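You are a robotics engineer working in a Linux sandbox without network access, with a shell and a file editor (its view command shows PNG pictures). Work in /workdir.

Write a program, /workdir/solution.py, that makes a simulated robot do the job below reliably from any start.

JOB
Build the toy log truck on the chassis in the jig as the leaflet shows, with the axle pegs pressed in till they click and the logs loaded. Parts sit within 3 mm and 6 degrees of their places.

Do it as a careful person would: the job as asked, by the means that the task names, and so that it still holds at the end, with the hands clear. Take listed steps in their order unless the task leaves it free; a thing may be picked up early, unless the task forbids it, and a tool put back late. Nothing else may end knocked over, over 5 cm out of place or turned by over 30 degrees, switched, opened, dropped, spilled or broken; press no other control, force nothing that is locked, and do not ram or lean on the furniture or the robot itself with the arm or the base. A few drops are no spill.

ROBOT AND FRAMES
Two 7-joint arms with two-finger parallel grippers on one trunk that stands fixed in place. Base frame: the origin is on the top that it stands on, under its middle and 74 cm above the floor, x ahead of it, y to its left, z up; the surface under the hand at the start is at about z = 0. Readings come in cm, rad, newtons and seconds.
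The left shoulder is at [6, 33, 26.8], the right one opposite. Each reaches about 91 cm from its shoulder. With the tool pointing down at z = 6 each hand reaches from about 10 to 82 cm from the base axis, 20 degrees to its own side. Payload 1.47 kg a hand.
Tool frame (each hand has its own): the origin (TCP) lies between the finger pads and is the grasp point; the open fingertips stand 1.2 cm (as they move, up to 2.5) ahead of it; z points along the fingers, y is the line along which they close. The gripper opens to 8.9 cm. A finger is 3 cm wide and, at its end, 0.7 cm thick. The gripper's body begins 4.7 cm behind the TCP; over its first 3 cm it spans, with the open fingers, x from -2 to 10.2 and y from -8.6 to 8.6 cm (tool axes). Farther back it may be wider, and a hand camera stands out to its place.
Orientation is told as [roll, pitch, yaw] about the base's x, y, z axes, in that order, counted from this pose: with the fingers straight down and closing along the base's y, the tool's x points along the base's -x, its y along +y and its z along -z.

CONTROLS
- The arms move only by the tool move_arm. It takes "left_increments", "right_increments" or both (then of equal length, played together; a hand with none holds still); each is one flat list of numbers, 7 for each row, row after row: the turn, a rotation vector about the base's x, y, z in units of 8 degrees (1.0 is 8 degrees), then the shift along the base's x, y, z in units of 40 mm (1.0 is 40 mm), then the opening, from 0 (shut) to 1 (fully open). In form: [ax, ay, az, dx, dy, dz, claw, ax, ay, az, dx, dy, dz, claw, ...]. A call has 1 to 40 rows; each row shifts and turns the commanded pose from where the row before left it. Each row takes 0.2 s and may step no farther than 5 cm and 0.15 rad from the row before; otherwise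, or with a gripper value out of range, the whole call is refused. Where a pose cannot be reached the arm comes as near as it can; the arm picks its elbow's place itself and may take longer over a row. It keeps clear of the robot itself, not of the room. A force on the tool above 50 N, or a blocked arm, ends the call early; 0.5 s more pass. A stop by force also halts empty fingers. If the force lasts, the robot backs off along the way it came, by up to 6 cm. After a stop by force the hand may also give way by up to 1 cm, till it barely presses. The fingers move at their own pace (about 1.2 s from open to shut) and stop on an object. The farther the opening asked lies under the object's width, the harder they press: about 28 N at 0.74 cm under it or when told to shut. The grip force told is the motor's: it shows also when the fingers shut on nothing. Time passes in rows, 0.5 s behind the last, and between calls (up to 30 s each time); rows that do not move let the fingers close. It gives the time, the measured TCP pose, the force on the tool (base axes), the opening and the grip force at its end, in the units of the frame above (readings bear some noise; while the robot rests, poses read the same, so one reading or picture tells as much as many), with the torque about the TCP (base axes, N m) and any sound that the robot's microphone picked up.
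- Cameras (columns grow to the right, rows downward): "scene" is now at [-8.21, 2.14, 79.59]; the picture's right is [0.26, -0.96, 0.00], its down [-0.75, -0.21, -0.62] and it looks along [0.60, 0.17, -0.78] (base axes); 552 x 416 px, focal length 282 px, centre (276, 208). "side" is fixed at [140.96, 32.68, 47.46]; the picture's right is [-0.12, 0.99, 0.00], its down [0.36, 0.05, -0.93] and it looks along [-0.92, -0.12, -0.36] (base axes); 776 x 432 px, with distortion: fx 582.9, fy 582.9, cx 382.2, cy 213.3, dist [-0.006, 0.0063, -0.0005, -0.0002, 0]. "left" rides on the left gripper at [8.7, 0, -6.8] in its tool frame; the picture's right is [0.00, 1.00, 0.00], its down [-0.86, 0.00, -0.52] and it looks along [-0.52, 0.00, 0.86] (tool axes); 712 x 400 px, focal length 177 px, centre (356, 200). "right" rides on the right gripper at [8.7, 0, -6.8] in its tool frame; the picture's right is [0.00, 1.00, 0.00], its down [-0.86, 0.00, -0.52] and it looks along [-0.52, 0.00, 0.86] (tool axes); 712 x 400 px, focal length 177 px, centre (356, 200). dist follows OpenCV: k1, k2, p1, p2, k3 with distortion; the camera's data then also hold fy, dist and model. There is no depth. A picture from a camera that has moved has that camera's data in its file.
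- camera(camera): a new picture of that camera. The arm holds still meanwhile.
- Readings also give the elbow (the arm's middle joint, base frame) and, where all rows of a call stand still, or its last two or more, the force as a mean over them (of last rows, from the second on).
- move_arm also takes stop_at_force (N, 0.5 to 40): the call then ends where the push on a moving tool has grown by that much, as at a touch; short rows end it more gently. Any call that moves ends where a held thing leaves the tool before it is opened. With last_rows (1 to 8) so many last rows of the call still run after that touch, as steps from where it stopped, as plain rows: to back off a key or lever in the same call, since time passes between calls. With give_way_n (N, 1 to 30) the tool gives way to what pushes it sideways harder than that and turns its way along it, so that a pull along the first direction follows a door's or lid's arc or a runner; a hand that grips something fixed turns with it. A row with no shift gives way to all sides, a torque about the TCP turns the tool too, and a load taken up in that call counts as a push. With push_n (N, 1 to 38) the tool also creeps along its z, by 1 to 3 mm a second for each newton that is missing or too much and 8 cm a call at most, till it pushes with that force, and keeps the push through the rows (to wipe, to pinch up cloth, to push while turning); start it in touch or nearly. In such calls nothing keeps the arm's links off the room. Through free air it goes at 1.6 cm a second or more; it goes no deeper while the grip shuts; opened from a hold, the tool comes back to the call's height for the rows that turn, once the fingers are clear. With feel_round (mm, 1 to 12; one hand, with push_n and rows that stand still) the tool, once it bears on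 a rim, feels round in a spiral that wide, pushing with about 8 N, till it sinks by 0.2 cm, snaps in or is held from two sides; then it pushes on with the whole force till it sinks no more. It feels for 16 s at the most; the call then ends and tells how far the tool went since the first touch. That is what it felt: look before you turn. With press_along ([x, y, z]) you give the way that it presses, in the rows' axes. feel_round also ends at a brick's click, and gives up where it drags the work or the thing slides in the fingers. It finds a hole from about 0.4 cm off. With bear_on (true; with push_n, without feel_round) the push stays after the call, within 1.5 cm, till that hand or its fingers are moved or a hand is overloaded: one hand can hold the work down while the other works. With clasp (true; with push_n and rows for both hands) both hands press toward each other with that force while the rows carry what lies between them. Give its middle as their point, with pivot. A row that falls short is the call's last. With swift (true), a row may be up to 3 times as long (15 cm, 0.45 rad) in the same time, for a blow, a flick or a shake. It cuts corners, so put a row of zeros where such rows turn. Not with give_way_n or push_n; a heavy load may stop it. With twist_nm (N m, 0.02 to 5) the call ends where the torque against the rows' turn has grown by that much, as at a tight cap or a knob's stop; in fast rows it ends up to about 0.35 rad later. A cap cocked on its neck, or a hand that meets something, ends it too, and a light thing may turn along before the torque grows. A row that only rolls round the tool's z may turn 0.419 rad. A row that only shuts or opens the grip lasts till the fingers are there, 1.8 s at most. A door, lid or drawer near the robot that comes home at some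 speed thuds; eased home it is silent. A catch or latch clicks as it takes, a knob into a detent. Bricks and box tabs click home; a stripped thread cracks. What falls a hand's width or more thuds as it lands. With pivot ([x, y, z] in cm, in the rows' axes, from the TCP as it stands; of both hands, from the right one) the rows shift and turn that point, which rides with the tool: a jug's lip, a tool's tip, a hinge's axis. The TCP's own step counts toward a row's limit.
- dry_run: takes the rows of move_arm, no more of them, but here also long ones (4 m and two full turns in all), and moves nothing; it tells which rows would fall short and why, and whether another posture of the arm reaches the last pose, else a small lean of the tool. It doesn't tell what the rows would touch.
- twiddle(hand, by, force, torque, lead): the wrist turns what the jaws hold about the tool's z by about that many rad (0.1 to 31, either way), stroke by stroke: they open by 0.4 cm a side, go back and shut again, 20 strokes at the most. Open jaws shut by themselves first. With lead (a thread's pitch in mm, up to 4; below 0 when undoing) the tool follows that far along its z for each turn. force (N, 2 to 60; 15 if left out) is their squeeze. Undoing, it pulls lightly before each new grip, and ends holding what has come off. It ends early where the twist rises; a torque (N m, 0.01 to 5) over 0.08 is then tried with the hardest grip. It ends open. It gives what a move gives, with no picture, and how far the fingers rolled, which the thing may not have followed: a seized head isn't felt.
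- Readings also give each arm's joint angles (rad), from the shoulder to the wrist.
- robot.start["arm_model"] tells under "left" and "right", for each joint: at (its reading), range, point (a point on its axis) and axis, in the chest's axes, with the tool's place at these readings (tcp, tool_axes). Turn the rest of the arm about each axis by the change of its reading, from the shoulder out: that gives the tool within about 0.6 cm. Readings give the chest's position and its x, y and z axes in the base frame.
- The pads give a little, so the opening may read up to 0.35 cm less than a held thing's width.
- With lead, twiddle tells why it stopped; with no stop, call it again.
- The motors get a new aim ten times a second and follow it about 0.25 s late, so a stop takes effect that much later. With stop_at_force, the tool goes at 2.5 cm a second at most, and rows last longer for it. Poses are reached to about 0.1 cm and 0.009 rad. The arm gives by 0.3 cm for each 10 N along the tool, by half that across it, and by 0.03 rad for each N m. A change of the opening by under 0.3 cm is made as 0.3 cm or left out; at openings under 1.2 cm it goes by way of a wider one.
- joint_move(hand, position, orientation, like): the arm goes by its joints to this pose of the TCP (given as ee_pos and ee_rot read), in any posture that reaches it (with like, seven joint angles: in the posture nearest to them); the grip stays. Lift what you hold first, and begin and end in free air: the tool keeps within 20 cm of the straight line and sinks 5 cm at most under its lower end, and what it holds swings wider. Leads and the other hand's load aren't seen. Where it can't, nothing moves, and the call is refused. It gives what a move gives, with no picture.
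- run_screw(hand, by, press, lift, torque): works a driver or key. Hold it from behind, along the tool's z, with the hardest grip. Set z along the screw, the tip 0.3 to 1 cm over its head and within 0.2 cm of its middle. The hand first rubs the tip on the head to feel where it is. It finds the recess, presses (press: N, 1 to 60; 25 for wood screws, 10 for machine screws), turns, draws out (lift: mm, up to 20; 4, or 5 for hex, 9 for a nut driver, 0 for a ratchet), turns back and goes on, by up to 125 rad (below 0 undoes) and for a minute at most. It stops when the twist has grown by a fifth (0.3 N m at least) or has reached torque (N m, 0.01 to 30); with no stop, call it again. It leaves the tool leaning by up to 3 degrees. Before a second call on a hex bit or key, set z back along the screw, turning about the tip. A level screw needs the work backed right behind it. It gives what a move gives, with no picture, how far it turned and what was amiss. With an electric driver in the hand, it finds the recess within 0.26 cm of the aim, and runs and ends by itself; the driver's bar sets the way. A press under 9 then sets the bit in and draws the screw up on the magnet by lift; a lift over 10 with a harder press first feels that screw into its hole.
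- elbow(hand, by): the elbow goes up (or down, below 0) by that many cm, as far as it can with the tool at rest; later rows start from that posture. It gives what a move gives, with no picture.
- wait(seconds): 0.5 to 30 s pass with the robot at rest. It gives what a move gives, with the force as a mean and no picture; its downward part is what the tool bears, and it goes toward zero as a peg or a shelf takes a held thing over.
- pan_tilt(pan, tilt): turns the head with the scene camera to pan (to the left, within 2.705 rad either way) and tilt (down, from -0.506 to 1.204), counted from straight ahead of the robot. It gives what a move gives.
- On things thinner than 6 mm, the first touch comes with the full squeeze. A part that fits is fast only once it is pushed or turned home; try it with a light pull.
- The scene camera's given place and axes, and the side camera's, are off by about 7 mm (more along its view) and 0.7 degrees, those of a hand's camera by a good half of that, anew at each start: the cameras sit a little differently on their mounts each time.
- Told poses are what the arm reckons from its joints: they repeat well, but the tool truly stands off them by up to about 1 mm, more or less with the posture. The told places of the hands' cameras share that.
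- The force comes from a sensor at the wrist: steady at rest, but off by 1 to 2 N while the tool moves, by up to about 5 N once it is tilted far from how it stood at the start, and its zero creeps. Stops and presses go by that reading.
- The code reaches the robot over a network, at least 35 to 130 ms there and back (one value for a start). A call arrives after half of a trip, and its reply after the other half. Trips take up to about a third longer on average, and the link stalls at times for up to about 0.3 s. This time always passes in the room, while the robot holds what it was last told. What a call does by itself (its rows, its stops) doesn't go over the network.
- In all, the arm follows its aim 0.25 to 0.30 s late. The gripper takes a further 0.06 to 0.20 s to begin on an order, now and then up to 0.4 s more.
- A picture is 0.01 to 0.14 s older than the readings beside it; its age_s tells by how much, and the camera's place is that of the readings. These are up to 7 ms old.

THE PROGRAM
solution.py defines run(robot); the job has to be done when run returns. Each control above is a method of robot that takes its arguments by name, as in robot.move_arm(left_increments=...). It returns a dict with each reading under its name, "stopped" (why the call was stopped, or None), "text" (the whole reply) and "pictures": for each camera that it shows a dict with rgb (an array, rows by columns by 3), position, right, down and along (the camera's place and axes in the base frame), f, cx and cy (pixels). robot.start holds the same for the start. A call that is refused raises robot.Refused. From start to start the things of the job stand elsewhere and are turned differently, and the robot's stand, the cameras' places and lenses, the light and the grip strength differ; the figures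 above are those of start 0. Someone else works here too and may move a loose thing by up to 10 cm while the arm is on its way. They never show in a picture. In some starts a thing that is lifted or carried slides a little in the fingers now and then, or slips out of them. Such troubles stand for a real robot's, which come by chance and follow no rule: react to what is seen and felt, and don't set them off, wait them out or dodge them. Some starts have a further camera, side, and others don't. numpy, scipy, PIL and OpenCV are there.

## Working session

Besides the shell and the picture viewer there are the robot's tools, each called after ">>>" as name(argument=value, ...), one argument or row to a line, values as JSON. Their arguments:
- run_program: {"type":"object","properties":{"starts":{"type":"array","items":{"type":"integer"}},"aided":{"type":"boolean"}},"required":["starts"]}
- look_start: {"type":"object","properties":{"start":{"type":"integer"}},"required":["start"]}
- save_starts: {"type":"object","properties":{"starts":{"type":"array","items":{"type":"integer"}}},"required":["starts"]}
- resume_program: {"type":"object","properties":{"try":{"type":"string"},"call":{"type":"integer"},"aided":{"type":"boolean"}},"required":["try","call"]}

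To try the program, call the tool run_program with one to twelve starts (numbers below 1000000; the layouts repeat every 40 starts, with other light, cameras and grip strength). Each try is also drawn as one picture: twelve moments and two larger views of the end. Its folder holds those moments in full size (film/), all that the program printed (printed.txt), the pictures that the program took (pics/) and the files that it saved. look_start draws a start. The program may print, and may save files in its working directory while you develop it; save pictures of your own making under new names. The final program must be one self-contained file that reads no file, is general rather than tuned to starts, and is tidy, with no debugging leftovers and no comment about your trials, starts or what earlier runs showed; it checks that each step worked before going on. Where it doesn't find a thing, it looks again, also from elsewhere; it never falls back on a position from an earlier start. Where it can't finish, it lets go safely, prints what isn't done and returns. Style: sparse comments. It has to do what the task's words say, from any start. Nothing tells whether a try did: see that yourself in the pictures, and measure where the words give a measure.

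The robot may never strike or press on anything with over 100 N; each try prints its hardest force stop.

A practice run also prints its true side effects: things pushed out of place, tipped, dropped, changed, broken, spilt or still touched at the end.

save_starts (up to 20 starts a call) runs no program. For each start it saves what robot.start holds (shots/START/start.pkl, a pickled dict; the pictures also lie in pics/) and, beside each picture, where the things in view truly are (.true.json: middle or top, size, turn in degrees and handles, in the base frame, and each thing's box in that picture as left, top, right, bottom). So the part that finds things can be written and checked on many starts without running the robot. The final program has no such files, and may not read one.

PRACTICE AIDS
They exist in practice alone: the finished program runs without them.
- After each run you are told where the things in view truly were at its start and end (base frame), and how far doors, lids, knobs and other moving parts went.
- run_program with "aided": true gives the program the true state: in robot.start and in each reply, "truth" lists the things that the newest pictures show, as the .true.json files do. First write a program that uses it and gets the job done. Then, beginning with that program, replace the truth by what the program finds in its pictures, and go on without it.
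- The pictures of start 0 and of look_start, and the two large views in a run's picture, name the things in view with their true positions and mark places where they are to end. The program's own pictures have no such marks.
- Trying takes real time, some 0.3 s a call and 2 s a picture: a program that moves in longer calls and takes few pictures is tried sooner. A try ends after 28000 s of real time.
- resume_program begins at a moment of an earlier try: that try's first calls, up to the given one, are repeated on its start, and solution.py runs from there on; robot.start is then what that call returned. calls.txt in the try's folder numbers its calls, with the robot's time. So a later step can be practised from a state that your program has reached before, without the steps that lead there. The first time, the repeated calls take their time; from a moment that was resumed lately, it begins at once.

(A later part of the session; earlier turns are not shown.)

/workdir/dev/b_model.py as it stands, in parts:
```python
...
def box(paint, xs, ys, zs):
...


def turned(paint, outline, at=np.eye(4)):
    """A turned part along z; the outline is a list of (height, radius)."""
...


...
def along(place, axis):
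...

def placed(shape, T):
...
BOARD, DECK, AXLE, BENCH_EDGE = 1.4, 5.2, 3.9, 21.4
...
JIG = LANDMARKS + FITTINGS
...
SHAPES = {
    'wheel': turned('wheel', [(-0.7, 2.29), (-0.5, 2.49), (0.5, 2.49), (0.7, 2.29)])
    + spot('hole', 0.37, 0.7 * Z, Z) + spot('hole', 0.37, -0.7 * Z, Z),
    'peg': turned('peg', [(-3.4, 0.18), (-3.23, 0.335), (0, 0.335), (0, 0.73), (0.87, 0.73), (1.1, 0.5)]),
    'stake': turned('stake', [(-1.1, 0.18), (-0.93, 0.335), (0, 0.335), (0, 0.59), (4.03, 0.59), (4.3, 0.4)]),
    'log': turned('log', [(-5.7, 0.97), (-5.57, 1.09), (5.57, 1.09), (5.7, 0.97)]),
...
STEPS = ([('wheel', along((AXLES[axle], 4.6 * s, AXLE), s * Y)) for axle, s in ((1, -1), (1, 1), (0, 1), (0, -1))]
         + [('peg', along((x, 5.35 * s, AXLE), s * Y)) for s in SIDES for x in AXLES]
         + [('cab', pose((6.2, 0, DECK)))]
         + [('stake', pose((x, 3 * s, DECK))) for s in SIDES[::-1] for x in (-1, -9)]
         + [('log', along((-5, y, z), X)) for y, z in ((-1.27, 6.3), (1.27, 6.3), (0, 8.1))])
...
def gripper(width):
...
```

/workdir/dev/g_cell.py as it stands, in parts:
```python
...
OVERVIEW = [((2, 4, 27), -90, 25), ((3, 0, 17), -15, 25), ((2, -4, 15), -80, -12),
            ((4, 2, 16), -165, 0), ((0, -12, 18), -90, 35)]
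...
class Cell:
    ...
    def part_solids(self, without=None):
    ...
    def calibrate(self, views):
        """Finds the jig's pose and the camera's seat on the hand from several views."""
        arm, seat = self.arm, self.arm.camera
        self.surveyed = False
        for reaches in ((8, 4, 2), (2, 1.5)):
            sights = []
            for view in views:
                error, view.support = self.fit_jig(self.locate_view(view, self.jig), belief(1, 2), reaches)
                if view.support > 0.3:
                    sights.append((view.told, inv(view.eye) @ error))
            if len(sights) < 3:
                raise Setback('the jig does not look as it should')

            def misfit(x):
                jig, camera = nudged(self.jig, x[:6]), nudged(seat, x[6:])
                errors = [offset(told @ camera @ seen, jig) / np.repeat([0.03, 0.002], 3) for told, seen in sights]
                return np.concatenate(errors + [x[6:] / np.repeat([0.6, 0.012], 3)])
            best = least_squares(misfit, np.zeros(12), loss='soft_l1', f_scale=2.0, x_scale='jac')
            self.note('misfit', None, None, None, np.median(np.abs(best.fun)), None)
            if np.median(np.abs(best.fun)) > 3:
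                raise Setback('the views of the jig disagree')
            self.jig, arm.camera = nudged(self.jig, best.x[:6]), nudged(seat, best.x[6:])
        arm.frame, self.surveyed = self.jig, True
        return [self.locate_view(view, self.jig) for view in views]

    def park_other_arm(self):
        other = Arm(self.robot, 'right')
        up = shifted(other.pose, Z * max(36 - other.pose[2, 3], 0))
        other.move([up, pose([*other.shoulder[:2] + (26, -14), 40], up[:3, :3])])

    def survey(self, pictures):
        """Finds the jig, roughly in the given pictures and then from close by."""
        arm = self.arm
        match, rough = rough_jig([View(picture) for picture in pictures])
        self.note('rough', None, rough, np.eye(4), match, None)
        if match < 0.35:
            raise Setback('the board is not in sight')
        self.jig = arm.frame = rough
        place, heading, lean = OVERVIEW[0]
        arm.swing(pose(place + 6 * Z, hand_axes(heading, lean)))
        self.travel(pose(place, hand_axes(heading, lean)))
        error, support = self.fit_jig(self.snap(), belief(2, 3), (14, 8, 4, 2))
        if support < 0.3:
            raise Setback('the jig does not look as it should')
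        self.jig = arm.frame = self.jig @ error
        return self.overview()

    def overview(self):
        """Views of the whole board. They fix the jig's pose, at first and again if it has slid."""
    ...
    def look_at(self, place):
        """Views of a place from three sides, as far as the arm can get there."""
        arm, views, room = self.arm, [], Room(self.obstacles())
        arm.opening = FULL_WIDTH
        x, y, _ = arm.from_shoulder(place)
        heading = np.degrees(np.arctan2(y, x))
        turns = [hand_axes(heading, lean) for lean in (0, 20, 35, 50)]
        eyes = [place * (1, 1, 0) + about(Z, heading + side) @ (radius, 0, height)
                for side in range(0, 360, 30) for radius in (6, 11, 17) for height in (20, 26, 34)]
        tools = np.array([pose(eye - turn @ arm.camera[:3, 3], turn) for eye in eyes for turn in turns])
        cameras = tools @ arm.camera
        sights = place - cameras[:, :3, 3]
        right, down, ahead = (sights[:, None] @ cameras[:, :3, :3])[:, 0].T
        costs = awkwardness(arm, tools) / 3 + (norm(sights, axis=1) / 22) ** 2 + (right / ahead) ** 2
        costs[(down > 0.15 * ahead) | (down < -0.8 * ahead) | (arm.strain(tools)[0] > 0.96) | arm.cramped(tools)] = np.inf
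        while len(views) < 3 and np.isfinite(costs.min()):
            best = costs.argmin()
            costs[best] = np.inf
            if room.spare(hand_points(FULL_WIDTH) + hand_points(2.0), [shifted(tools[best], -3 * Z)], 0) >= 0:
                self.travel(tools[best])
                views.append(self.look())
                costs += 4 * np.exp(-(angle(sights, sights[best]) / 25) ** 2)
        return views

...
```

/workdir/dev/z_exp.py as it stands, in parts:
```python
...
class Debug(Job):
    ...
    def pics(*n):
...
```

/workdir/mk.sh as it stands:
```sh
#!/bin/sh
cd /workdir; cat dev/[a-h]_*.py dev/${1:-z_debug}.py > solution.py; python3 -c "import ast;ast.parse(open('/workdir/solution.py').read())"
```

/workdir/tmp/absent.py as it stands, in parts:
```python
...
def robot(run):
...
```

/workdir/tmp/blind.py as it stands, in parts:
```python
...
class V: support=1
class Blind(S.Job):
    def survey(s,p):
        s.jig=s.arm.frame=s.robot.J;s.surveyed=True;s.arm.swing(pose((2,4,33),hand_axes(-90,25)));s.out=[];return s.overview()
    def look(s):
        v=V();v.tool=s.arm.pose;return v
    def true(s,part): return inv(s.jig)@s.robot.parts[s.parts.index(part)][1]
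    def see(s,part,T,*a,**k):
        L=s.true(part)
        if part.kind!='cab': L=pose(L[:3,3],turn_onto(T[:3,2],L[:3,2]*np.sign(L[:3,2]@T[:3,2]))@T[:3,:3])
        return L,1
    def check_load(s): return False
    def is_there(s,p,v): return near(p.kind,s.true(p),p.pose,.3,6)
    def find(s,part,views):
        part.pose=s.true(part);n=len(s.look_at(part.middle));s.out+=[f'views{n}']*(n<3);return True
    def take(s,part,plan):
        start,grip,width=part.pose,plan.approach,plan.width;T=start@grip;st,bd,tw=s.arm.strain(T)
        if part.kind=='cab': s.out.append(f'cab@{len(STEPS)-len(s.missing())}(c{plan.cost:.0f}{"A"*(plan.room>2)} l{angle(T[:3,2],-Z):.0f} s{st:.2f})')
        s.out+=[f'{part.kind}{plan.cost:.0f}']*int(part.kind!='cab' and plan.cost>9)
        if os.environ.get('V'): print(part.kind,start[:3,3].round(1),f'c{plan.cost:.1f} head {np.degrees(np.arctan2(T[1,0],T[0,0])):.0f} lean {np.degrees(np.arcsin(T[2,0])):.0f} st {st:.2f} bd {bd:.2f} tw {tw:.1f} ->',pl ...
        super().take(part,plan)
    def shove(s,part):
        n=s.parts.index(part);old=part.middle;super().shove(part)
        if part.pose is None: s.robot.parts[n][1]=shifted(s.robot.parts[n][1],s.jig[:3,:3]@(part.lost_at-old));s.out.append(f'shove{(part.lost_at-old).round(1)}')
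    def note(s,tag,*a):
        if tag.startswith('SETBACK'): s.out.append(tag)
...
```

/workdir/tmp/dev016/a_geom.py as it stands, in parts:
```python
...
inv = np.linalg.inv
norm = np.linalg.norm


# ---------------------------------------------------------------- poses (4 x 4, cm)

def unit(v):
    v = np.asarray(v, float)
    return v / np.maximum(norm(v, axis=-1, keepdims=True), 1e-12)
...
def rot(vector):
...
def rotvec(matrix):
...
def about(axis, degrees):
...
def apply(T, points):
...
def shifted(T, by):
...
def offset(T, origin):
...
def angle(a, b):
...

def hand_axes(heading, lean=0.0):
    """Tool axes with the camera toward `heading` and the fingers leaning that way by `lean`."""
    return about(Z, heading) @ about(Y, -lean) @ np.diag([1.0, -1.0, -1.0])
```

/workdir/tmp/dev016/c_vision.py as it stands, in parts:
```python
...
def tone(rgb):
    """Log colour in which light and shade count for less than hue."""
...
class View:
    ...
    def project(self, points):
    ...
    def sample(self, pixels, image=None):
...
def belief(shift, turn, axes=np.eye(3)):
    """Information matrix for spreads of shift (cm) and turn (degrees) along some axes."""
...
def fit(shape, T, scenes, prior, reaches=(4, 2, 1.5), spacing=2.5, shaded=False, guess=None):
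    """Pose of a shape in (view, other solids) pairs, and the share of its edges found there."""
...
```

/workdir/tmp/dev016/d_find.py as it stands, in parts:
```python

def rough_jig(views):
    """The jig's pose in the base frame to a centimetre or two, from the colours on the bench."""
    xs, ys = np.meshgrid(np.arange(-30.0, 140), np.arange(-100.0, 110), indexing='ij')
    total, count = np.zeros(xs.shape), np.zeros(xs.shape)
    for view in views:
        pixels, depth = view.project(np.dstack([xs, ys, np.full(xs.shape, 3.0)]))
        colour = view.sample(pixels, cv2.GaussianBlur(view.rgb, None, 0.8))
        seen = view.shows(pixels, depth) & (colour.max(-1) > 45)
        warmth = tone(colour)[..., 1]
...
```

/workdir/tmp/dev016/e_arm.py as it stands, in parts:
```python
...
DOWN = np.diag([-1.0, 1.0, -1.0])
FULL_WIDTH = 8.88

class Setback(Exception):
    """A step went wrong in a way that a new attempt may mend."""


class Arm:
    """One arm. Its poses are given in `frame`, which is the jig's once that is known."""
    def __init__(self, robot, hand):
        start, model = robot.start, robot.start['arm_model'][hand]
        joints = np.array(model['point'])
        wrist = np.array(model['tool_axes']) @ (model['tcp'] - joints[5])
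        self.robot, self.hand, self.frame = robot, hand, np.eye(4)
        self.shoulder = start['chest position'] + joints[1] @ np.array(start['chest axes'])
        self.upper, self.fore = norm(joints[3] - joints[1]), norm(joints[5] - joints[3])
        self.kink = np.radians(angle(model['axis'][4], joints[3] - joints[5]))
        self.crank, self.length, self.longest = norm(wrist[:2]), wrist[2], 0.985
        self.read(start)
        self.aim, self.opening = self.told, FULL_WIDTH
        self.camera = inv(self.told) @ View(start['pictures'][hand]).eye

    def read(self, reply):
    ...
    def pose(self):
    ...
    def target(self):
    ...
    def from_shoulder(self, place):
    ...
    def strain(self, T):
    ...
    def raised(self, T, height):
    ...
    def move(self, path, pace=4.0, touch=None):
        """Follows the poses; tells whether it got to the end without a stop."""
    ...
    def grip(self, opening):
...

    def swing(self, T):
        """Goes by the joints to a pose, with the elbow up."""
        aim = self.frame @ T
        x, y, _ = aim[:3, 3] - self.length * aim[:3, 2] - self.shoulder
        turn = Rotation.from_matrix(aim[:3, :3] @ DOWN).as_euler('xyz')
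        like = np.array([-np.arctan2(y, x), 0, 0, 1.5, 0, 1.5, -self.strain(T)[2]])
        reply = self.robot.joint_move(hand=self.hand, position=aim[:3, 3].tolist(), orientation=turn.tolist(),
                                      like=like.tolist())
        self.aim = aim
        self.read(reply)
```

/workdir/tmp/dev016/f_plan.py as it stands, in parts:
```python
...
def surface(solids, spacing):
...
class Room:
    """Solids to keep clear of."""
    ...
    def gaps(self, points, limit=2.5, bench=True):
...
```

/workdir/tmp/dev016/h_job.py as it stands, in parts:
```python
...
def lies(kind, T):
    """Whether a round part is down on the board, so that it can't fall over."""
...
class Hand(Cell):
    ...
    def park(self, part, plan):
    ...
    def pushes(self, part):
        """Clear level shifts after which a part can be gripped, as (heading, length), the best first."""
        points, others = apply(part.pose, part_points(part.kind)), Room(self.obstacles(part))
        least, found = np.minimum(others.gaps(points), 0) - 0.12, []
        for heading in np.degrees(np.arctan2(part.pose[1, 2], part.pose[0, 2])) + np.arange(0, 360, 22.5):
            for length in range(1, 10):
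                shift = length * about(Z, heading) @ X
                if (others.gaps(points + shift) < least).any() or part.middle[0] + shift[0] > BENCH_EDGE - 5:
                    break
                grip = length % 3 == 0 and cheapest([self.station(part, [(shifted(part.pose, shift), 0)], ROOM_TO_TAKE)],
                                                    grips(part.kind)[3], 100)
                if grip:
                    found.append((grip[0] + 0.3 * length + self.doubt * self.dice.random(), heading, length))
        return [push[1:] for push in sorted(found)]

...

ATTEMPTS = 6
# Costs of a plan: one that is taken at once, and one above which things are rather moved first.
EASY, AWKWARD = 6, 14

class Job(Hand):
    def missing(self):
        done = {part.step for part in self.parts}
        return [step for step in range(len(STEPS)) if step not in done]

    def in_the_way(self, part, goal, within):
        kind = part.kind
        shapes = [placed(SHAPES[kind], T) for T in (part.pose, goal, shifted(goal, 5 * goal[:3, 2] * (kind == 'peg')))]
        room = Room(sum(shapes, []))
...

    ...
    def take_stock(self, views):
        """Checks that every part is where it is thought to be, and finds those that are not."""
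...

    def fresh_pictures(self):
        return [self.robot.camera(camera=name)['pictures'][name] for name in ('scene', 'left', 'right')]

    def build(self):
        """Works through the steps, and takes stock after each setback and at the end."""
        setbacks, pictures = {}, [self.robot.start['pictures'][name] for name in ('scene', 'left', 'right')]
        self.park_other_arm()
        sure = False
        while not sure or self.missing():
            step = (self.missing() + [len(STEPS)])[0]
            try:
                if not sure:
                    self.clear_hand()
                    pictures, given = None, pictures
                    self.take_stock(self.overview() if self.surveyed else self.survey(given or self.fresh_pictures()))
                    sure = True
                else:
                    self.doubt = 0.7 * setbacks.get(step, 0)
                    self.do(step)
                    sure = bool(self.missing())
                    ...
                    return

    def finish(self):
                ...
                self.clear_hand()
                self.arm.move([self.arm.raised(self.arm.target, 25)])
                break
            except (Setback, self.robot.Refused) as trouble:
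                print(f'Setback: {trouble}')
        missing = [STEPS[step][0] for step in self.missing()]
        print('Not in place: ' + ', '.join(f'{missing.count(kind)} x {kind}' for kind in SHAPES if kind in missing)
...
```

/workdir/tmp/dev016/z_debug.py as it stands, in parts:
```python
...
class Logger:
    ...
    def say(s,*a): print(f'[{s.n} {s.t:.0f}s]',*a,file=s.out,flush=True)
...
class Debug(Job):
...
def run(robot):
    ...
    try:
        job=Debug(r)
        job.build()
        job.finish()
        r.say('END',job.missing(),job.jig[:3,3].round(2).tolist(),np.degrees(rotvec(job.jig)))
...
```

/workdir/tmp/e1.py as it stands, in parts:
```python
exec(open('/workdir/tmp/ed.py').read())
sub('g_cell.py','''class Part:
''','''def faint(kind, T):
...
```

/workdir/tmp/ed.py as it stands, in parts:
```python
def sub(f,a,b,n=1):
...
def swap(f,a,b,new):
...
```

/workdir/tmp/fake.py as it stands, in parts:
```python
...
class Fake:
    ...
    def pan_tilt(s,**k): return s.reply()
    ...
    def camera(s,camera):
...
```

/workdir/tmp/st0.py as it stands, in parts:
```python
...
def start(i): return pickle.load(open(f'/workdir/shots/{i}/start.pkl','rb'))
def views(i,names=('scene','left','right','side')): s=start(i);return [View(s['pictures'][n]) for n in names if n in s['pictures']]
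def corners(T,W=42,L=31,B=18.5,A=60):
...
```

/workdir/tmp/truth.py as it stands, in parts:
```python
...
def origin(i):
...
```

View /workdir/tmp/f.png

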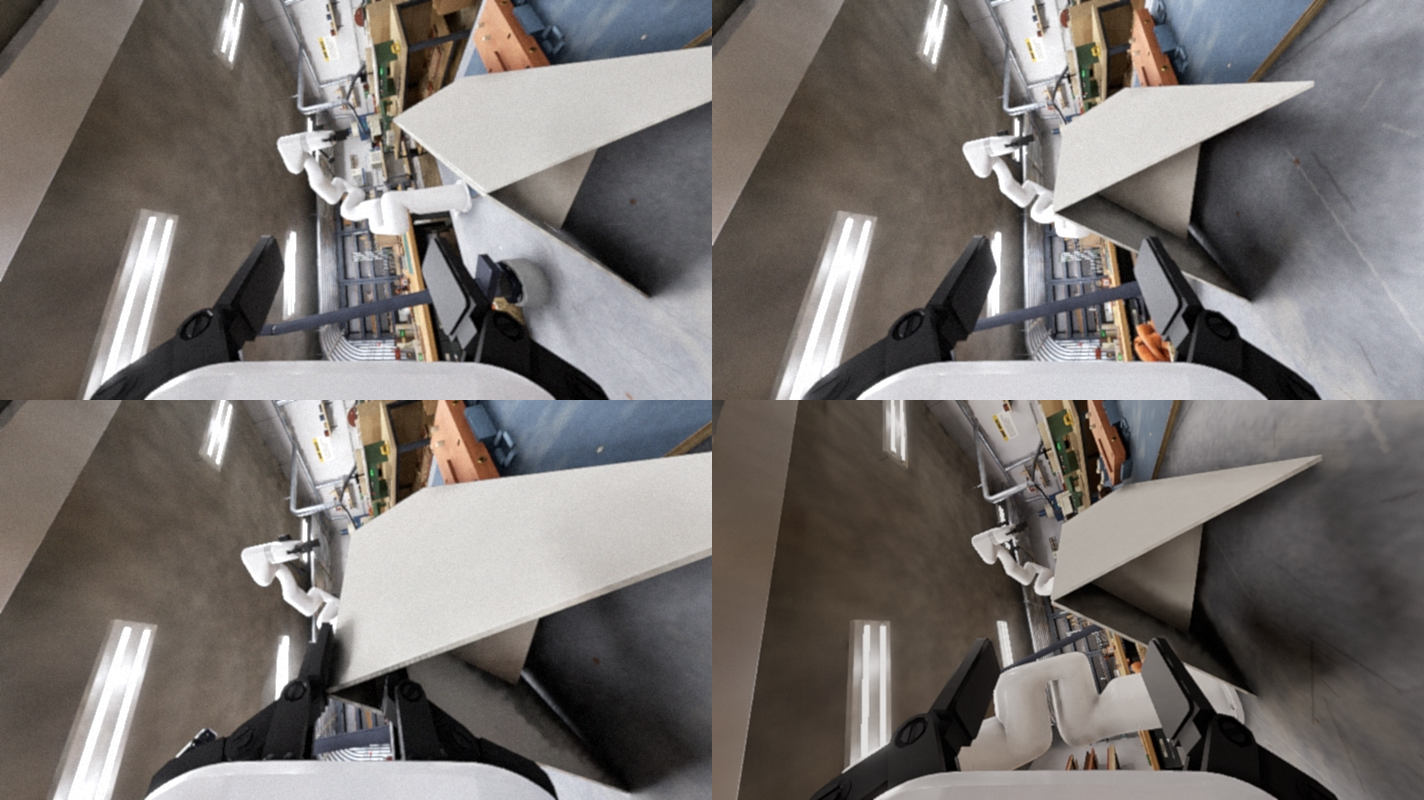

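```bash
cd /workdir; cat > dev/g_stand.py <<'E'


# ---------------------------------------------------------------- the leaflet's stand

# The stand is a V of printed sheet and foot plate. Its frame: y along the fold, z out of it, the sheet toward -x.
STAND = (placed(box('paper', (0, 0.3), (-21.1, 21.1), (-30.5, 0)), pose(turn=about(Y, 30)))
         + placed(box('paper', (-0.3, 0), (-21.1, 21.1), (-19.5, 0)), pose(turn=about(Y, -30))))
STAND_MIDDLE = np.array([-2.8, 0, -11.3])
# Toppled, it rests like a tent on its two open edges. One finger then fits into the fold's end and one on top.
TENT = pose(20.2 * Z, about(Y, 19))
FOLD_GRIP, FOLD_WIDTH = pose((0, -19.6, -1.4), np.column_stack([X, -Z, Y])), 2.7
# How dark the leaflet's nine drawings are, in rows from the fold.
DRAWINGS = (0.3, 1.2, 1.3), (0.5, 0.3, 0.45), (1.4, 0.75, 0.55)


def likely_tents(view, count):
    """Poses of the toppled stand that put the drawings where a view shows ink, the best first."""
    u, s = (a.ravel() for a in np.meshgrid(np.arange(-20, 20.1, 2.5), np.arange(1.5, 29.6, 2.5)))
    ink = sum(dark * np.exp(-((u - 14 * j + 13.5) / 4.75) ** 2 - ((s - 8.63 * i - 4.87) / 2.55) ** 2)
              for (i, j), dark in np.ndenumerate(DRAWINGS))
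    light, warmth, _ = np.moveaxis(tone(view.rgb), -1, 0)
    image = gaussian_filter(warmth - light, view.f[0] / view.eye[2, 3])
    sheet = apply(TENT, np.outer(u, Y) - np.outer(s, about(Y, 30) @ Z))
    places, found = np.array(list(itertools.product(range(-40, 26, 2), range(-50, 51, 2), [0]))), []
    for yaw in range(0, 360, 8):
        seen = view.sample(view.project(places[:, None] + sheet @ about(Z, yaw).T)[0], image)
        match = (seen @ unit(ink - ink.mean())) / (seen.std(1) + 0.03)
        found.append((match.max(), pose(places[match.argmax()], about(Z, yaw)) @ TENT))
    return [T for _, T in sorted(found, key=lambda lead: -lead[0])[:count]]


def heading_of(way):
    return np.degrees(np.arctan2(way[1], way[0]))


class Stand:
    """Where the stand lies toppled over the board, the right hand holds it aside during the job."""

    def __init__(self, robot):
        self.robot, self.arm = robot, Arm(robot, 'right')
        self.pose, self.home, self.way_back = None, None, []

    def view_of(self, picture):
        view = View(picture)
        view.eye = inv(self.arm.frame) @ view.eye
        return view

    def measure(self, view, guess):
        others = JIG + placed(gripper(self.arm.width), self.arm.pose)
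        return fit(STAND, guess, [(view, others)], belief(3, 6), (14, 8, 4, 2), 4)

    def covers_board(self, picture, jig):
        if self.way_back:
            return False
        self.arm.frame = jig
        view = self.view_of(picture)
        self.pose, support = max((self.measure(view, T) for T in likely_tents(view, 5)), key=lambda found: found[1])
        x, y, _ = apply(self.pose, surface(STAND, 3)).T
        return support > 0.72 and ((np.abs(x) < 17) & (np.abs(y) < 35)).any()

    def look(self):
        """Goes over the stand with the fingers down and measures how it lies."""
        arm, level = self.arm, pose(self.pose[:3, 3], about(Z, heading_of(self.pose[:3, 0])))
        above = level @ pose((-5, -10, 20), hand_axes(180))
        if angle(arm.target[:3, 2], -Z) > 30:
            arm.swing(above)
        arm.move([arm.raised(arm.target, above[2, 3]), above])
        self.pose, support = self.measure(self.view_of(self.robot.camera(camera=arm.hand)['pictures'][arm.hand]), self.pose)
        self.note('stand', None, self.pose, inv(arm.frame), support, None)
        if support < 0.6:
            raise Setback('the leaflet stand is not where it should be')

    def holding(self):
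        return self.arm.squeeze > 5 and abs(self.arm.width - FOLD_WIDTH) < 0.6

    def carry(self, path, pace):
        if not self.arm.move(path, pace) or not self.holding():
            raise Setback('the leaflet stand slipped or met something')

    def lane(self, tool):
        """Poses that lead the open fingers into the fold's end, the first one high above the bench."""
        return [shifted(tool @ pose((0, 0.8, -back)), up * Z) for back, up in ((8, 12), (8, 0), (0, 0))]

    def way_up(self, tool):
        """Poses that lift the stand over all on the board and turn it about the shoulder to the right side."""
        arm = self.arm
        ahead, pivot = arm.frame[0, :3], pose(apply(inv(arm.frame), arm.shoulder))
        path = [shifted(tool, out * ahead + up * Z) for out, up in ((0.4, 4), (0.8, 12), (6, 20))]
        turns = np.linspace(0, -10 - heading_of(arm.frame[:3, :3] @ tool[:3, 2]), 21)[1:]
        return path + [pivot @ pose(turn=about(Z, turn)) @ inv(pivot) @ path[-1] for turn in turns]

    def lift(self):
        arm = self.arm
        self.look()
        self.home = self.pose if self.home is None else self.home
        tool = self.pose @ FOLD_GRIP
        high, *lane = self.lane(tool)
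        arm.move([pose([*high[:2, 3], arm.target[2, 3]], arm.target[:3, :3])])
        arm.swing(high)
        try:
            if not arm.move(lane + [tool], touch=6):
                raise Setback('the fingers met something at the leaflet stand')
            arm.grip(0)
            self.carry([tool], 1.0)
            path = self.way_up(tool)
            self.carry(path[:1], 0.6)
            self.carry(path[1:], 1.5)
            self.way_back = path[2:][::-1]
        except Setback:
            self.set_down(tool)
            raise

    def set_down(self, tool):
        arm = self.arm
        if self.holding():
            arm.move([shifted(tool, 3 * Z)], 1.0, touch=8)
            arm.move([shifted(tool, -0.5 * Z)], 0.5, touch=4)
        arm.grip(FULL_WIDTH)
        arm.move(self.lane(arm.target)[::-1], 2.0)

    def resting_place(self, solids):
        """The pose nearest to where the stand lay that lets it down clear of some solids and of the robot."""
        arm, middle = self.arm, apply(self.home, STAND_MIDDLE)
        feet = [along(arm.shoulder * (s * s, s, 0), Z) for s in (-1, 0, 1)]
        room = Room(solids + [s for T in feet for s in turned('hand', [(0, 6.4), (40, 6.4)], inv(arm.frame) @ T)])
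        points = apply(TENT, surface(STAND, 1.5))
        points = np.vstack([points[points[:, 2] < 13]] + [points[points[:, 2] < 0.5] + h * Z for h in range(1, 13)])
        options = []
        for turn, x, y in itertools.product(range(-24, 25, 4), *[np.arange(-10, 10.1, 0.5)] * 2):
            T = pose(middle * (1, 1, 0) + (x, y, 0), about(Z, heading_of(self.home[:3, 0]) + turn))
            options.append((np.hypot(x, y) + abs(turn) / 12, T @ pose(-apply(TENT, STAND_MIDDLE) * (1, 1, 0))))
        for _, T in sorted(options, key=lambda option: option[0]):
            if room.gaps(apply(T, points), 1.5, False).min() > 1.0:
                return T @ TENT
        raise Setback('there is no room for the leaflet stand')

    def put_back(self, solids):
        arm = self.arm
        self.pose = self.resting_place(solids)
        self.robot.pan_tilt(pan=-1.2, tilt=0.9)
        tool = self.pose @ FOLD_GRIP
        self.carry(self.way_up(tool)[:0:-1], 1.5)
        self.set_down(tool)
        self.way_back = []
        self.look()
        arm.park()
        return norm(apply(self.pose, STAND_MIDDLE) - apply(self.home, STAND_MIDDLE))

    def note(self, *args):
        pass
E
python3 - <<'E'
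exec(open('/workdir/tmp/ed.py').read())
sub('e_arm.py',"""        like = np.array([-np.arctan2(y, x), 0, 0, 1.5, 0, 1.5, -self.strain(T)[2]])
""","""        like = np.array([-self.side * np.arctan2(y, x), 0, 0, 1.5, 0, 1.5, -self.side * self.strain(T)[2]])
""")
sub('e_arm.py',"""        self.upper, self.fore =""","""        self.side = np.sign(self.shoulder[1])
        self.upper, self.fore =""")
sub('e_arm.py',"""    def swing(self, T):""",'''    def park(self):
        """Goes up and out to its own side."""
        up = self.raised(self.target, 38)
        place = apply(inv(self.frame), [*self.shoulder[:2] + (26, 14 * self.side), 40])
        self.move([up, pose(place, up[:3, :3])])

    def swing(self, T):''')
E
cat > tmp/sd1.py <<'E'
exec(open('/workdir/tmp/st0.py').read())
P={10:pose((35.8,-17.9,20.3),rot(np.radians((-.3,19.1,2.3)))),24:pose((36.8,3.9,24),rot(np.radians((3.5,11.5,-4.5))))}
class R: pass
for i in map(int,sys.argv[1:]):
    r=R();r.start=s=start(i);pics=[s['pictures'][n] for n in ('scene','left','right')];mj,J=rough_jig([View(p) for p in pics])
    st=Stand(r);t=time.time();c=st.covers_board(pics[0],J);t=time.time()-t;v=st.view_of(pics[0]);sup=np.round([st.measure(v,T)[1] for T in likely_tents(v,5)],2);T=J@st.pose
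    if i%40 in P:
        Q=P[i%40];g=pose((0,-19.6,-1.6));print(i,c,sup,'grip err',(inv(Q@g)@T@g)[:3,3].round(1),np.degrees(rotvec(inv(Q)@T)).round(1),round(t,1),round(mj,2),flush=True)
    else: print(i,'YES' if c else '',sup.max(),end=' | ',flush=True)
E
export OMP_NUM_THREADS=1 OPENBLAS_NUM_THREADS=1; (timeout 550 python3 tmp/sd1.py 10 50 90 130 170 24 64 104 144 184 > tmp/o1 2>&1 &); timeout 550 python3 tmp/sd1.py $(seq 0 9) $(seq 11 23) $(seq 25 39); echo; cat tmp/o1
```

```text
0  0.2 | 1  0.43 | 2  0.45 | 3  0.31 | 4  0.23 | 5  0.33 | 6  0.37 | 7  0.35 | 8  0.46 | 9  0.24 | 11  0.27 | 12  0.39 | 13  0.34 | 14  0.29 | 15  0.21 | 16  0.19 | 17  0.19 | 18  0.39 | 19  0.23 | 20  0.27 | 21  0.45 | 22  0.34 | 23  0.44 | 25  0.25 | 26  0.28 | 27  0.29 | 28  0.36 | 29  0.34 | 30  0.25 | 31  0.42 | 32  0.33 | 33  0.26 | 34  0.17 | 35  0.38 | 36  0.33 | 37  0.3 | 38  0.17 | 39  0.42 | 
10 True [0.97 0.97 0.2  0.97 0.2 ] grip err [-0.3 -0.7  0.9] [-0.1 -0.6 -0.5] 0.9 0.68
50 True [0.97 0.97 0.26 0.21 0.97] grip err [-0.2 -0.6  0.9] [-0.  -0.6 -0.6] 0.9 0.7
90 True [0.97 0.97 0.26 0.28 0.97] grip err [-0.2  0.8  0.1] [ 0.3 -0.4 -0.4] 0.9 0.7
130 True [1.   0.97 0.75 0.21 0.08] grip err [ 0.7 -0.1 -1.7] [ 0.9 -1.   2.8] 0.8 0.69
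170 True [0.98 0.98 0.22 0.98 0.3 ] grip err [-0.2  1.1 -0.1] [-0.  -0.4  0.2] 0.8 0.69
24 True [0.95 0.95 0.95 0.16 0.13] grip err [0.3 0.  1.3] [ 0.1 -0.8 -0.1] 0.8 0.54
64 True [0.97 0.97 0.97 0.3  0.18] grip err [-1.1 -0.2  0.6] [-0.1 -0.3 -0.9] 0.8 0.48
104 True [0.97 0.96 0.18 0.96 0.33] grip err [-0.5 -0.1  0.5] [-0.5 -0.8 -0.4] 0.9 0.49
144 True [0.98 0.98 0.27 0.98 0.15] grip err [ 1.2 -0.3  0.6] [-0.5 -0.3  0.4] 0.8 0.46
184 True [0.97 0.97 0.97 0.2  0.13] grip err [ 0.1  1.1 -0.1] [-0.4 -0.1 -0.1] 0.9 0.46
```

```bash
cd /workdir; python3 - <<'E'
exec(open('/workdir/tmp/ed.py').read())
swap('g_stand.py',"def heading_of(way):",None,'''def upright(T):
    """The pose on the bench under T, with its x toward the same side."""
    return pose(T[:3, 3] * (1, 1, 0), about(Z, heading_of(T[:3, 0])))


class Stand:
    """Where the stand lies toppled over the board, the right hand holds it aside. Poses are in the base frame."""

    def __init__(self, robot):
        self.robot, self.arm = robot, Arm(robot, 'right')
        self.jig, self.pose, self.home, self.aloft = None, None, None, False

    def view_of(self, picture):
        view = View(picture)
        view.eye = inv(self.jig) @ view.eye
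        return view

    def measure(self, view, guess):
        others = JIG + placed(gripper(self.arm.width), inv(self.jig) @ self.arm.pose)
        T, support = fit(STAND, inv(self.jig) @ guess, [(view, others)], belief(3, 6), (14, 8, 4, 2), 4)
        return self.jig @ T, support

    def covers_board(self, picture, jig):
        self.jig = jig
        view = self.view_of(picture)
        self.pose, support = max((self.measure(view, jig @ T) for T in likely_tents(view, 5)), key=lambda fit: fit[1])
        x, y, _ = apply(inv(jig) @ self.pose, surface(STAND, 3)).T
        return support > 0.72 and ((np.abs(x) < 17) & (np.abs(y) < 35)).any()

    def look(self):
        """Goes over the stand with the fingers down, and tells whether it lies about where it should."""
        arm, above = self.arm, upright(self.pose) @ pose((-5, -10, 42), hand_axes(180))
        if angle(arm.target[:3, 2], -Z) > 30:
            arm.move([arm.raised(arm.target, 42)])
            arm.swing(above)
        arm.move([above])
        view = self.view_of(self.robot.camera(camera=arm.hand)['pictures'][arm.hand])
        self.pose, support = self.measure(view, self.pose)
        self.note('stand', None, self.pose, np.eye(4), support, None)
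        return support > 0.6

    def holding(self):
        return self.arm.squeeze > 5 and abs(self.arm.width - FOLD_WIDTH) < 0.6

    def lane(self, tool):
        """Poses that lead the open fingers down and into the fold's end."""
        return [shifted(tool @ pose((0, 0.8, -back)), up * Z) for back, up in ((8, 12), (8, 0), (0, 0))]

    def way_up(self, tool):
        """Poses that lift the stand over all on the bench, and turn it about the shoulder to the right side."""
        path = [shifted(tool, (out, 0, up)) for out, up in ((0.4, 4), (0.8, 12), (6, 20))]
        pivot, turns = pose(self.arm.shoulder), np.linspace(0, -10 - heading_of(tool[:3, 2]), 21)
        return path + [pivot @ pose(turn=about(Z, turn)) @ inv(pivot) @ path[-1] for turn in turns[1:]]

    def lift(self):
        arm = self.arm
        if not self.look():
            raise Setback('the leaflet stand is not where it was')
        self.home = self.pose if self.home is None else self.home
        tool = self.pose @ FOLD_GRIP
        (high, *lane), (first, *rest) = self.lane(tool), self.way_up(tool)
        arm.move([pose([*high[:2, 3], arm.target[2, 3]], arm.target[:3, :3])])
        arm.swing(high)
        if arm.move(lane + [tool], touch=6):
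            arm.grip(0)
        self.aloft = all(self.holding() and arm.move(*leg) for leg in (([first], 0.6), (rest, 1.5))) and self.holding()
        if not self.aloft:
            self.set_down()
            raise Setback('the leaflet stand could not be lifted off the board')

    def set_down(self):
        """Brings the stand back along its way up, lets go, and tells whether it lies where it should."""
        arm, tool = self.arm, self.pose @ FOLD_GRIP
        if self.holding():
            path = self.way_up(tool)
            path = path[np.argmin([norm((T - arm.pose)[:3, 3]) for T in path])::-1]
            if (len(path) < 2 or arm.move(path[:-1], 1.5)) and arm.move(path[-1:], touch=8):
                arm.move([shifted(tool, -0.5 * Z)], 0.5, touch=4)
        arm.grip(FULL_WIDTH)
        self.aloft = False
        arm.move(self.lane(arm.target)[::-1], 2.0)
        return self.look()

    def resting_place(self, solids):
        """The pose nearest to where the stand lay in which it is clear of some solids and of the robot's feet."""
        for foot in (self.arm.shoulder[:2], (0, 0), self.arm.shoulder[:2] * (1, -1)):
            solids = solids + turned('hand', [(0, 6.4), (5, 6.4)], pose((*foot, 0)))
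        tent, points = TENT @ pose(STAND_MIDDLE), surface(solids, 1.0)
        corners = apply(inv(upright(tent)) @ TENT, surface(STAND, 50))
        footprint = Room(box('paper', *np.transpose([corners.min(0), corners.max(0)])))
        points, shifts = points[points[:, 2] > BOARD + 0.8], np.arange(-10, 10.1, 0.5)
        for x, y, turn in sorted(itertools.product(shifts, shifts, range(-24, 25, 4)),
                                 key=lambda move: np.hypot(*move[:2]) + abs(move[2]) / 20):
            T = upright(self.home @ pose(STAND_MIDDLE)) @ pose((x, y, 0), about(Z, turn))
            if footprint.gaps(apply(inv(T), points), 2.0, False).min() > 0.9:
                return T @ inv(upright(tent)) @ TENT
        return self.home

    def put_back(self, solids):
        self.pose = self.resting_place(solids)
        # The head's bracket juts out ahead, low over the bench.
        self.arm.read(self.robot.pan_tilt(pan=-1.2, tilt=0.9))
        found = self.set_down()
        self.arm.park()
        off = norm((apply(self.pose, STAND_MIDDLE) - apply(self.home, STAND_MIDDLE))[:2])
        if not found or off > 5:
            print(f'The leaflet stand lies {off:.1f} cm from its place.' if found else 'The leaflet stand is not back.')

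    def note(self, *args):
        pass
''')
sub('a_geom.py','''def hand_axes(''','''def heading_of(way):
    return np.degrees(np.arctan2(way[1], way[0]))


def hand_axes(''')
sub('g_cell.py',"""        x, y, _ = arm.from_shoulder(place)
        heading = np.degrees(np.arctan2(y, x))
""","""        heading = heading_of(arm.from_shoulder(place))
""")
sub('h_job.py',"np.degrees(np.arctan2(part.pose[1, 2], part.pose[0, 2]))","heading_of(part.pose[:3, 2])")
swap('g_cell.py',"    def park_other_arm(self):","        place, heading, lean = OVERVIEW[0]",'''    def survey(self, rough):
        """Finds the jig from close by, given its rough pose."""
        arm = self.arm
        self.jig = arm.frame = rough
''')
sub('c_vision.py','''def rough_jig(views):''','''def rough_jig(pictures):''')
sub('c_vision.py','''    for view in views:
        pixels, depth = view.project(np.dstack''','''    for view in map(View, pictures):
        pixels, depth = view.project(np.dstack''')
sub('c_vision.py','''about(Z, yaw))
    return best
''','''about(Z, yaw))
    if best[0] < 0.35:
        raise Setback('the board is not in sight')
    return best[1]
''')
sub('e_arm.py','''class Setback(Exception):
    """A step went wrong in a way that a new attempt may mend."""


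''','')
sub('a_geom.py','''norm = np.linalg.norm

''','''norm = np.linalg.norm


class Setback(Exception):
    """A step went wrong in a way that a new attempt may mend."""

''')
sub('h_job.py','''class Job(Hand):
''','''class Job(Hand):
    def __init__(self, robot):
        super().__init__(robot)
        self.stand, self.pictures = Stand(robot), [robot.start['pictures'][name] for name in CAMERAS]

''')
sub('h_job.py','''ATTEMPTS = 6
''','''ATTEMPTS, CAMERAS = 6, ('scene', 'left', 'right')
''')
swap('h_job.py',"    def fresh_pictures(self):","        while not sure or",'''    def fresh_pictures(self):
        return [self.robot.camera(camera=name)['pictures'][name] for name in CAMERAS]

    def find_board(self):
        """The jig's rough pose, once the other arm and the leaflet's stand are out of the way."""
        if not self.stand.aloft:
            self.stand.arm.park()
            pictures, self.pictures = self.pictures or self.fresh_pictures(), None
            jig = rough_jig(pictures)
            if not self.stand.covers_board(pictures[0], jig):
                return jig
            self.arm.park()
            self.stand.lift()
        return rough_jig(self.fresh_pictures())

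    def build(self):
        """Works through the steps, and takes stock after each setback and at the end."""
        setbacks, sure = {}, False
''')
sub('h_job.py','''                    pictures, given = None, pictures
                    self.take_stock(self.overview() if self.surveyed else self.survey(given or self.fresh_pictures()))
''','''                    self.take_stock(self.overview() if self.surveyed else self.survey(self.find_board()))
''')
sub('h_job.py','''                self.arm.move([self.arm.raised(self.arm.target, 25)])
''','''                self.arm.move([self.arm.raised(self.arm.target, 25)])
                if self.stand.aloft:
                    self.arm.park()
                    self.stand.put_back(placed(JIG + self.part_solids(), self.jig))
''')
sub('z_debug.py','''        job=Debug(r)
''','''        job=Debug(r)
        job.stand.note=lambda tag,p,T,ref,v,view:r.say(tag,T[:3,3],np.degrees(rotvec(T)),f'{v:.2f}')
''')
E
cat > tmp/sd2.py <<'E'
exec(open('/workdir/tmp/st0.py').read())
P={10:pose((35.8,-17.9,20.3),rot(np.radians((-.3,19.1,2.3)))),24:pose((36.8,3.9,24),rot(np.radians((3.5,11.5,-4.5))))}
class R: pass
for i in (10,24):
    r=R();r.start=start(i);st=Stand(r);st.home=P[i];J=pose(truth.origin(i)+4*truth.U,about(Z,45))
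    sol=placed(JIG+[s for k,T in STEPS for s in placed(SHAPES[k],T)],J);t=time.time();T=st.resting_place(sol)
    print(i,T[:3,3],np.degrees(rotvec(T)),'turn',np.degrees(norm(offset(T,P[i])[3:])),'mid',apply(T,STAND_MIDDLE)-apply(P[i],STAND_MIDDLE),'ridge',(T-P[i])[:3,3],time.time()-t,corners(T,42.2,30.5,19.5).round(1))
    print(np.round(st.arm.strain(np.array(st.way_up(T@FOLD_GRIP)+st.lane(T@FOLD_GRIP))),2))
E
export OMP_NUM_THREADS=1 OPENBLAS_NUM_THREADS=1; python3 tmp/sd2.py
```

```text
10 [ 35.782 -17.883  20.2  ] [-0.387 18.997  2.315] turn 0.13540736717890667 mid [-0.     0.    -0.111] ridge [-0.018  0.017 -0.1  ] 0.0484161376953125 [[ 36.6 -39.   20.2]
 [ 34.9   3.2  20.2]
 [ 13.6 -39.9   0.2]
 [ 11.9   2.3   0.2]
 [ 40.4 -38.8   1.1]
 [ 38.6   3.4   1.1]]
[[ 0.59  0.59  0.66  0.66  0.66  0.66  0.66  0.66  0.66  0.66  0.66  0.66  0.66  0.66  0.66  0.66  0.66  0.66  0.66  0.66  0.66  0.66  0.66  0.68  0.69  0.59]
 [-0.53 -6.6  -6.33 -6.33 -6.33 -6.33 -6.33 -6.33 -6.33 -6.33 -6.33 -6.33 -6.33 -6.33 -6.33 -6.33 -6.33 -6.33 -6.33 -6.33 -6.33 -6.33 -6.33 -6.57 -0.55 -0.66]
 [ 2.3   2.54  2.98  2.98  2.98  2.98  2.98  2.98  2.98  2.98  2.98  2.98  2.98  2.98  2.98  2.98  2.98  2.98  2.98  2.98  2.98  2.98  2.98  2.52  2.25  2.19]]
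24 [33.332  5.43  20.2  ] [-2.619 18.879 15.652] turn 22.269633569807006 mid [-4.598 -1.166 -3.084] ridge [-3.468  1.53  -3.8  ] 1.8042283058166504 [[ 39.1 -14.9  20.2]
 [ 27.6  25.7  20.2]
 [ 16.9 -21.1   0.2]
 [  5.4  19.5   0.2]
 [ 42.7 -13.9   1.1]
 [ 31.2  26.7   1.1]]
[[ 0.51  0.51  0.61  0.61  0.61  0.61  0.61  0.61  0.61  0.61  0.61  0.61  0.61  0.61  0.61  0.61  0.61  0.61  0.61  0.61  0.61  0.61  0.61  0.56  0.57  0.51]
 [-0.53 -6.57 -6.29 -6.29 -6.29 -6.29 -6.29 -6.29 -6.29 -6.29 -6.29 -6.29 -6.29 -6.29 -6.29 -6.29 -6.29 -6.29 -6.29 -6.29 -6.29 -6.29 -6.29 -6.59 -0.62 -0.68]
 [ 2.4   2.69  3.06  3.06  3.06  3.06  3.06  3.06  3.06  3.06  3.06  3.06  3.06  3.06  3.06  3.06  3.06  3.06  3.06  3.06  3.06  3.06  3.06  2.63  2.28  2.24]]Traceback (most recent call last):
  File "<stdin>", line 128, in <module>
  File "<string>", line 2, in sub
AssertionError: ('/workdir/dev/c_vision.py', 'def rough_jig(views):', 0)
```

```bash
cd /workdir; python3 - <<'E'
exec(open('/workdir/tmp/ed.py').read())
sub('d_find.py','''def rough_jig(views):''','''def rough_jig(pictures):''')
sub('d_find.py','''    for view in views:
        pixels, depth = view.project(np.dstack''','''    for view in map(View, pictures):
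        pixels, depth = view.project(np.dstack''')
sub('d_find.py','''about(Z, yaw))
    return best
''','''about(Z, yaw))
    if best[0] < 0.35:
        raise Setback('the board is not in sight')
    return best[1]
''')
sub('e_arm.py','''class Setback(Exception):
    """A step went wrong in a way that a new attempt may mend."""


''','')
sub('a_geom.py','''norm = np.linalg.norm

''','''norm = np.linalg.norm


class Setback(Exception):
    """A step went wrong in a way that a new attempt may mend."""

''')
sub('h_job.py','''class Job(Hand):
''','''class Job(Hand):
    def __init__(self, robot):
        super().__init__(robot)
        self.stand, self.pictures = Stand(robot), [robot.start['pictures'][name] for name in CAMERAS]

''')
sub('h_job.py','''ATTEMPTS = 6
''','''ATTEMPTS, CAMERAS = 6, ('scene', 'left', 'right')
''')
swap('h_job.py',"    def fresh_pictures(self):","        while not sure or",'''    def fresh_pictures(self):
        return [self.robot.camera(camera=name)['pictures'][name] for name in CAMERAS]

    def find_board(self):
        """The jig's rough pose, once the other arm and the leaflet's stand are out of the way."""
        if not self.stand.aloft:
            self.stand.arm.park()
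            pictures, self.pictures = self.pictures or self.fresh_pictures(), None
            jig = rough_jig(pictures)
            if not self.stand.covers_board(pictures[0], jig):
                return jig
            self.arm.park()
            self.stand.lift()
        return rough_jig(self.fresh_pictures())

    def build(self):
        """Works through the steps, and takes stock after each setback and at the end."""
        setbacks, sure = {}, False
''')
sub('h_job.py','''                    pictures, given = None, pictures
                    self.take_stock(self.overview() if self.surveyed else self.survey(given or self.fresh_pictures()))
''','''                    self.take_stock(self.overview() if self.surveyed else self.survey(self.find_board()))
''')
sub('h_job.py','''                self.arm.move([self.arm.raised(self.arm.target, 25)])
''','''                self.arm.move([self.arm.raised(self.arm.target, 25)])
                if self.stand.aloft:
                    self.arm.park()
                    self.stand.put_back(placed(JIG + self.part_solids(), self.jig))
''')
sub('z_debug.py','''        job=Debug(r)
''','''        job=Debug(r)
        job.stand.note=lambda tag,p,T,ref,v,view:r.say(tag,T[:3,3],np.degrees(rotvec(T)),f'{v:.2f}')
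''')
swap('e_arm.py',"    def swing(self, T):","        reply = self.robot.joint_move",'''    def swing(self, T, wrist=None):
        """Goes by the joints to a pose, with the elbow up and the last three joints near `wrist`."""
        aim = self.frame @ T
        x, y, _ = aim[:3, 3] - self.length * aim[:3, 2] - self.shoulder
        turn = Rotation.from_matrix(aim[:3, :3] @ DOWN).as_euler('xyz')
        like = np.r_[-self.side * np.arctan2(y, x), 0, 0, 1.5, wrist or (0, 1.5, -self.side * self.strain(T)[2])]
''')
sub('g_stand.py','arm.swing(high)','arm.swing(high, LEVEL_WRIST)')
sub('g_stand.py','''FOLD_GRIP, FOLD_WIDTH = pose((0, -19.6, -1.4), np.column_stack([X, -Z, Y])), 2.7
''','''FOLD_GRIP, FOLD_WIDTH = pose((0, -19.6, -1.4), np.column_stack([X, -Z, Y])), 2.7
LEVEL_WRIST = (1.0, 2.1, -0.7)
''')
E
cat >> tmp/sd2.py <<'E'
src=open('/workdir/dev/g_stand.py').read()
for turn in range(0,30,4):
    exec(src.replace('range(-24, 25, 4)',f'[{turn}]').replace('10.1, 0.5)','10.1, 0.25)'));st=Stand(r);st.home=P[24];T=st.resting_place(sol)
    print(turn,round(np.degrees(norm(offset(T,P[i])[3:]))),*[(n,d.round(1),norm(d).round(1)) for n,p in (('mid',STAND_MIDDLE),('ridge',0*X),('plate',about(Y,-30)@Z*-9.75)) for d in [apply(T,p)-apply(P[i],p)]])
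E
sed -i '/st.arm.strain/d' tmp/sd2.py; export OMP_NUM_THREADS=1 OPENBLAS_NUM_THREADS=1; python3 tmp/sd2.py | tail -8
```

```text
0 8 ('mid', array([-6.3, -0. , -3.1]), np.float64(7.0)) ('ridge', array([-4.9,  0.5, -3.8]), np.float64(6.2)) ('plate', array([-6.2,  0.1, -4.1]), np.float64(7.4))
4 9 ('mid', array([-6. ,  0.4, -3.1]), np.float64(6.7)) ('ridge', array([-4.6,  1.4, -3.8]), np.float64(6.1)) ('plate', array([-5.9,  1.2, -4.1]), np.float64(7.3))
8 12 ('mid', array([-5.6, -0.6, -3.1]), np.float64(6.4)) ('ridge', array([-4.2,  0.8, -3.8]), np.float64(5.7)) ('plate', array([-5.4,  0.7, -4.1]), np.float64(6.9))
12 15 ('mid', array([-5.3, -0.4, -3.1]), np.float64(6.1)) ('ridge', array([-4. ,  1.5, -3.8]), np.float64(5.7)) ('plate', array([-5.2,  1.5, -4.1]), np.float64(6.8))
16 19 ('mid', array([-5. , -0.4, -3.1]), np.float64(5.9)) ('ridge', array([-3.8,  1.9, -3.8]), np.float64(5.7)) ('plate', array([-5.1,  2. , -4.1]), np.float64(6.9))
20 22 ('mid', array([-4.6, -1.2, -3.1]), np.float64(5.7)) ('ridge', array([-3.5,  1.5, -3.8]), np.float64(5.4)) ('plate', array([-4.8,  1.8, -4.1]), np.float64(6.6))
24 26 ('mid', array([-4.4, -1.4, -3.1]), np.float64(5.5)) ('ridge', array([-3.4,  1.7, -3.8]), np.float64(5.4)) ('plate', array([-4.7,  2.1, -4.1]), np.float64(6.6))
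28 30 ('mid', array([-4.2, -2. , -3.1]), np.float64(5.5)) ('ridge', array([-3.3,  1.6, -3.8]), np.float64(5.3)) ('plate', array([-4.7,  2.1, -4.1]), np.float64(6.6))
```

```bash
cd /workdir; ./mk.sh; export OMP_NUM_THREADS=1 OPENBLAS_NUM_THREADS=1; sed -i 's/^class Blind(S.Job):/class Blind(S.Job):\n    def find_board(s): return None/' tmp/blind.py; timeout 300 python3 tmp/blind.py 0 10 24; python3 -m pyflakes solution.py 2>&1 | head
```

```text
0 [] 509s cab@5(c5 l16 s0.96) cab@8(c3 l15 s0.91) log10
10 [] 492s cab@4(c8 l45 s0.95) cab@8(c1 l15 s0.86) log11
24 [] 485s cab@8(c6 l30 s0.93) log11
python3.13: No module named pyflakes
```

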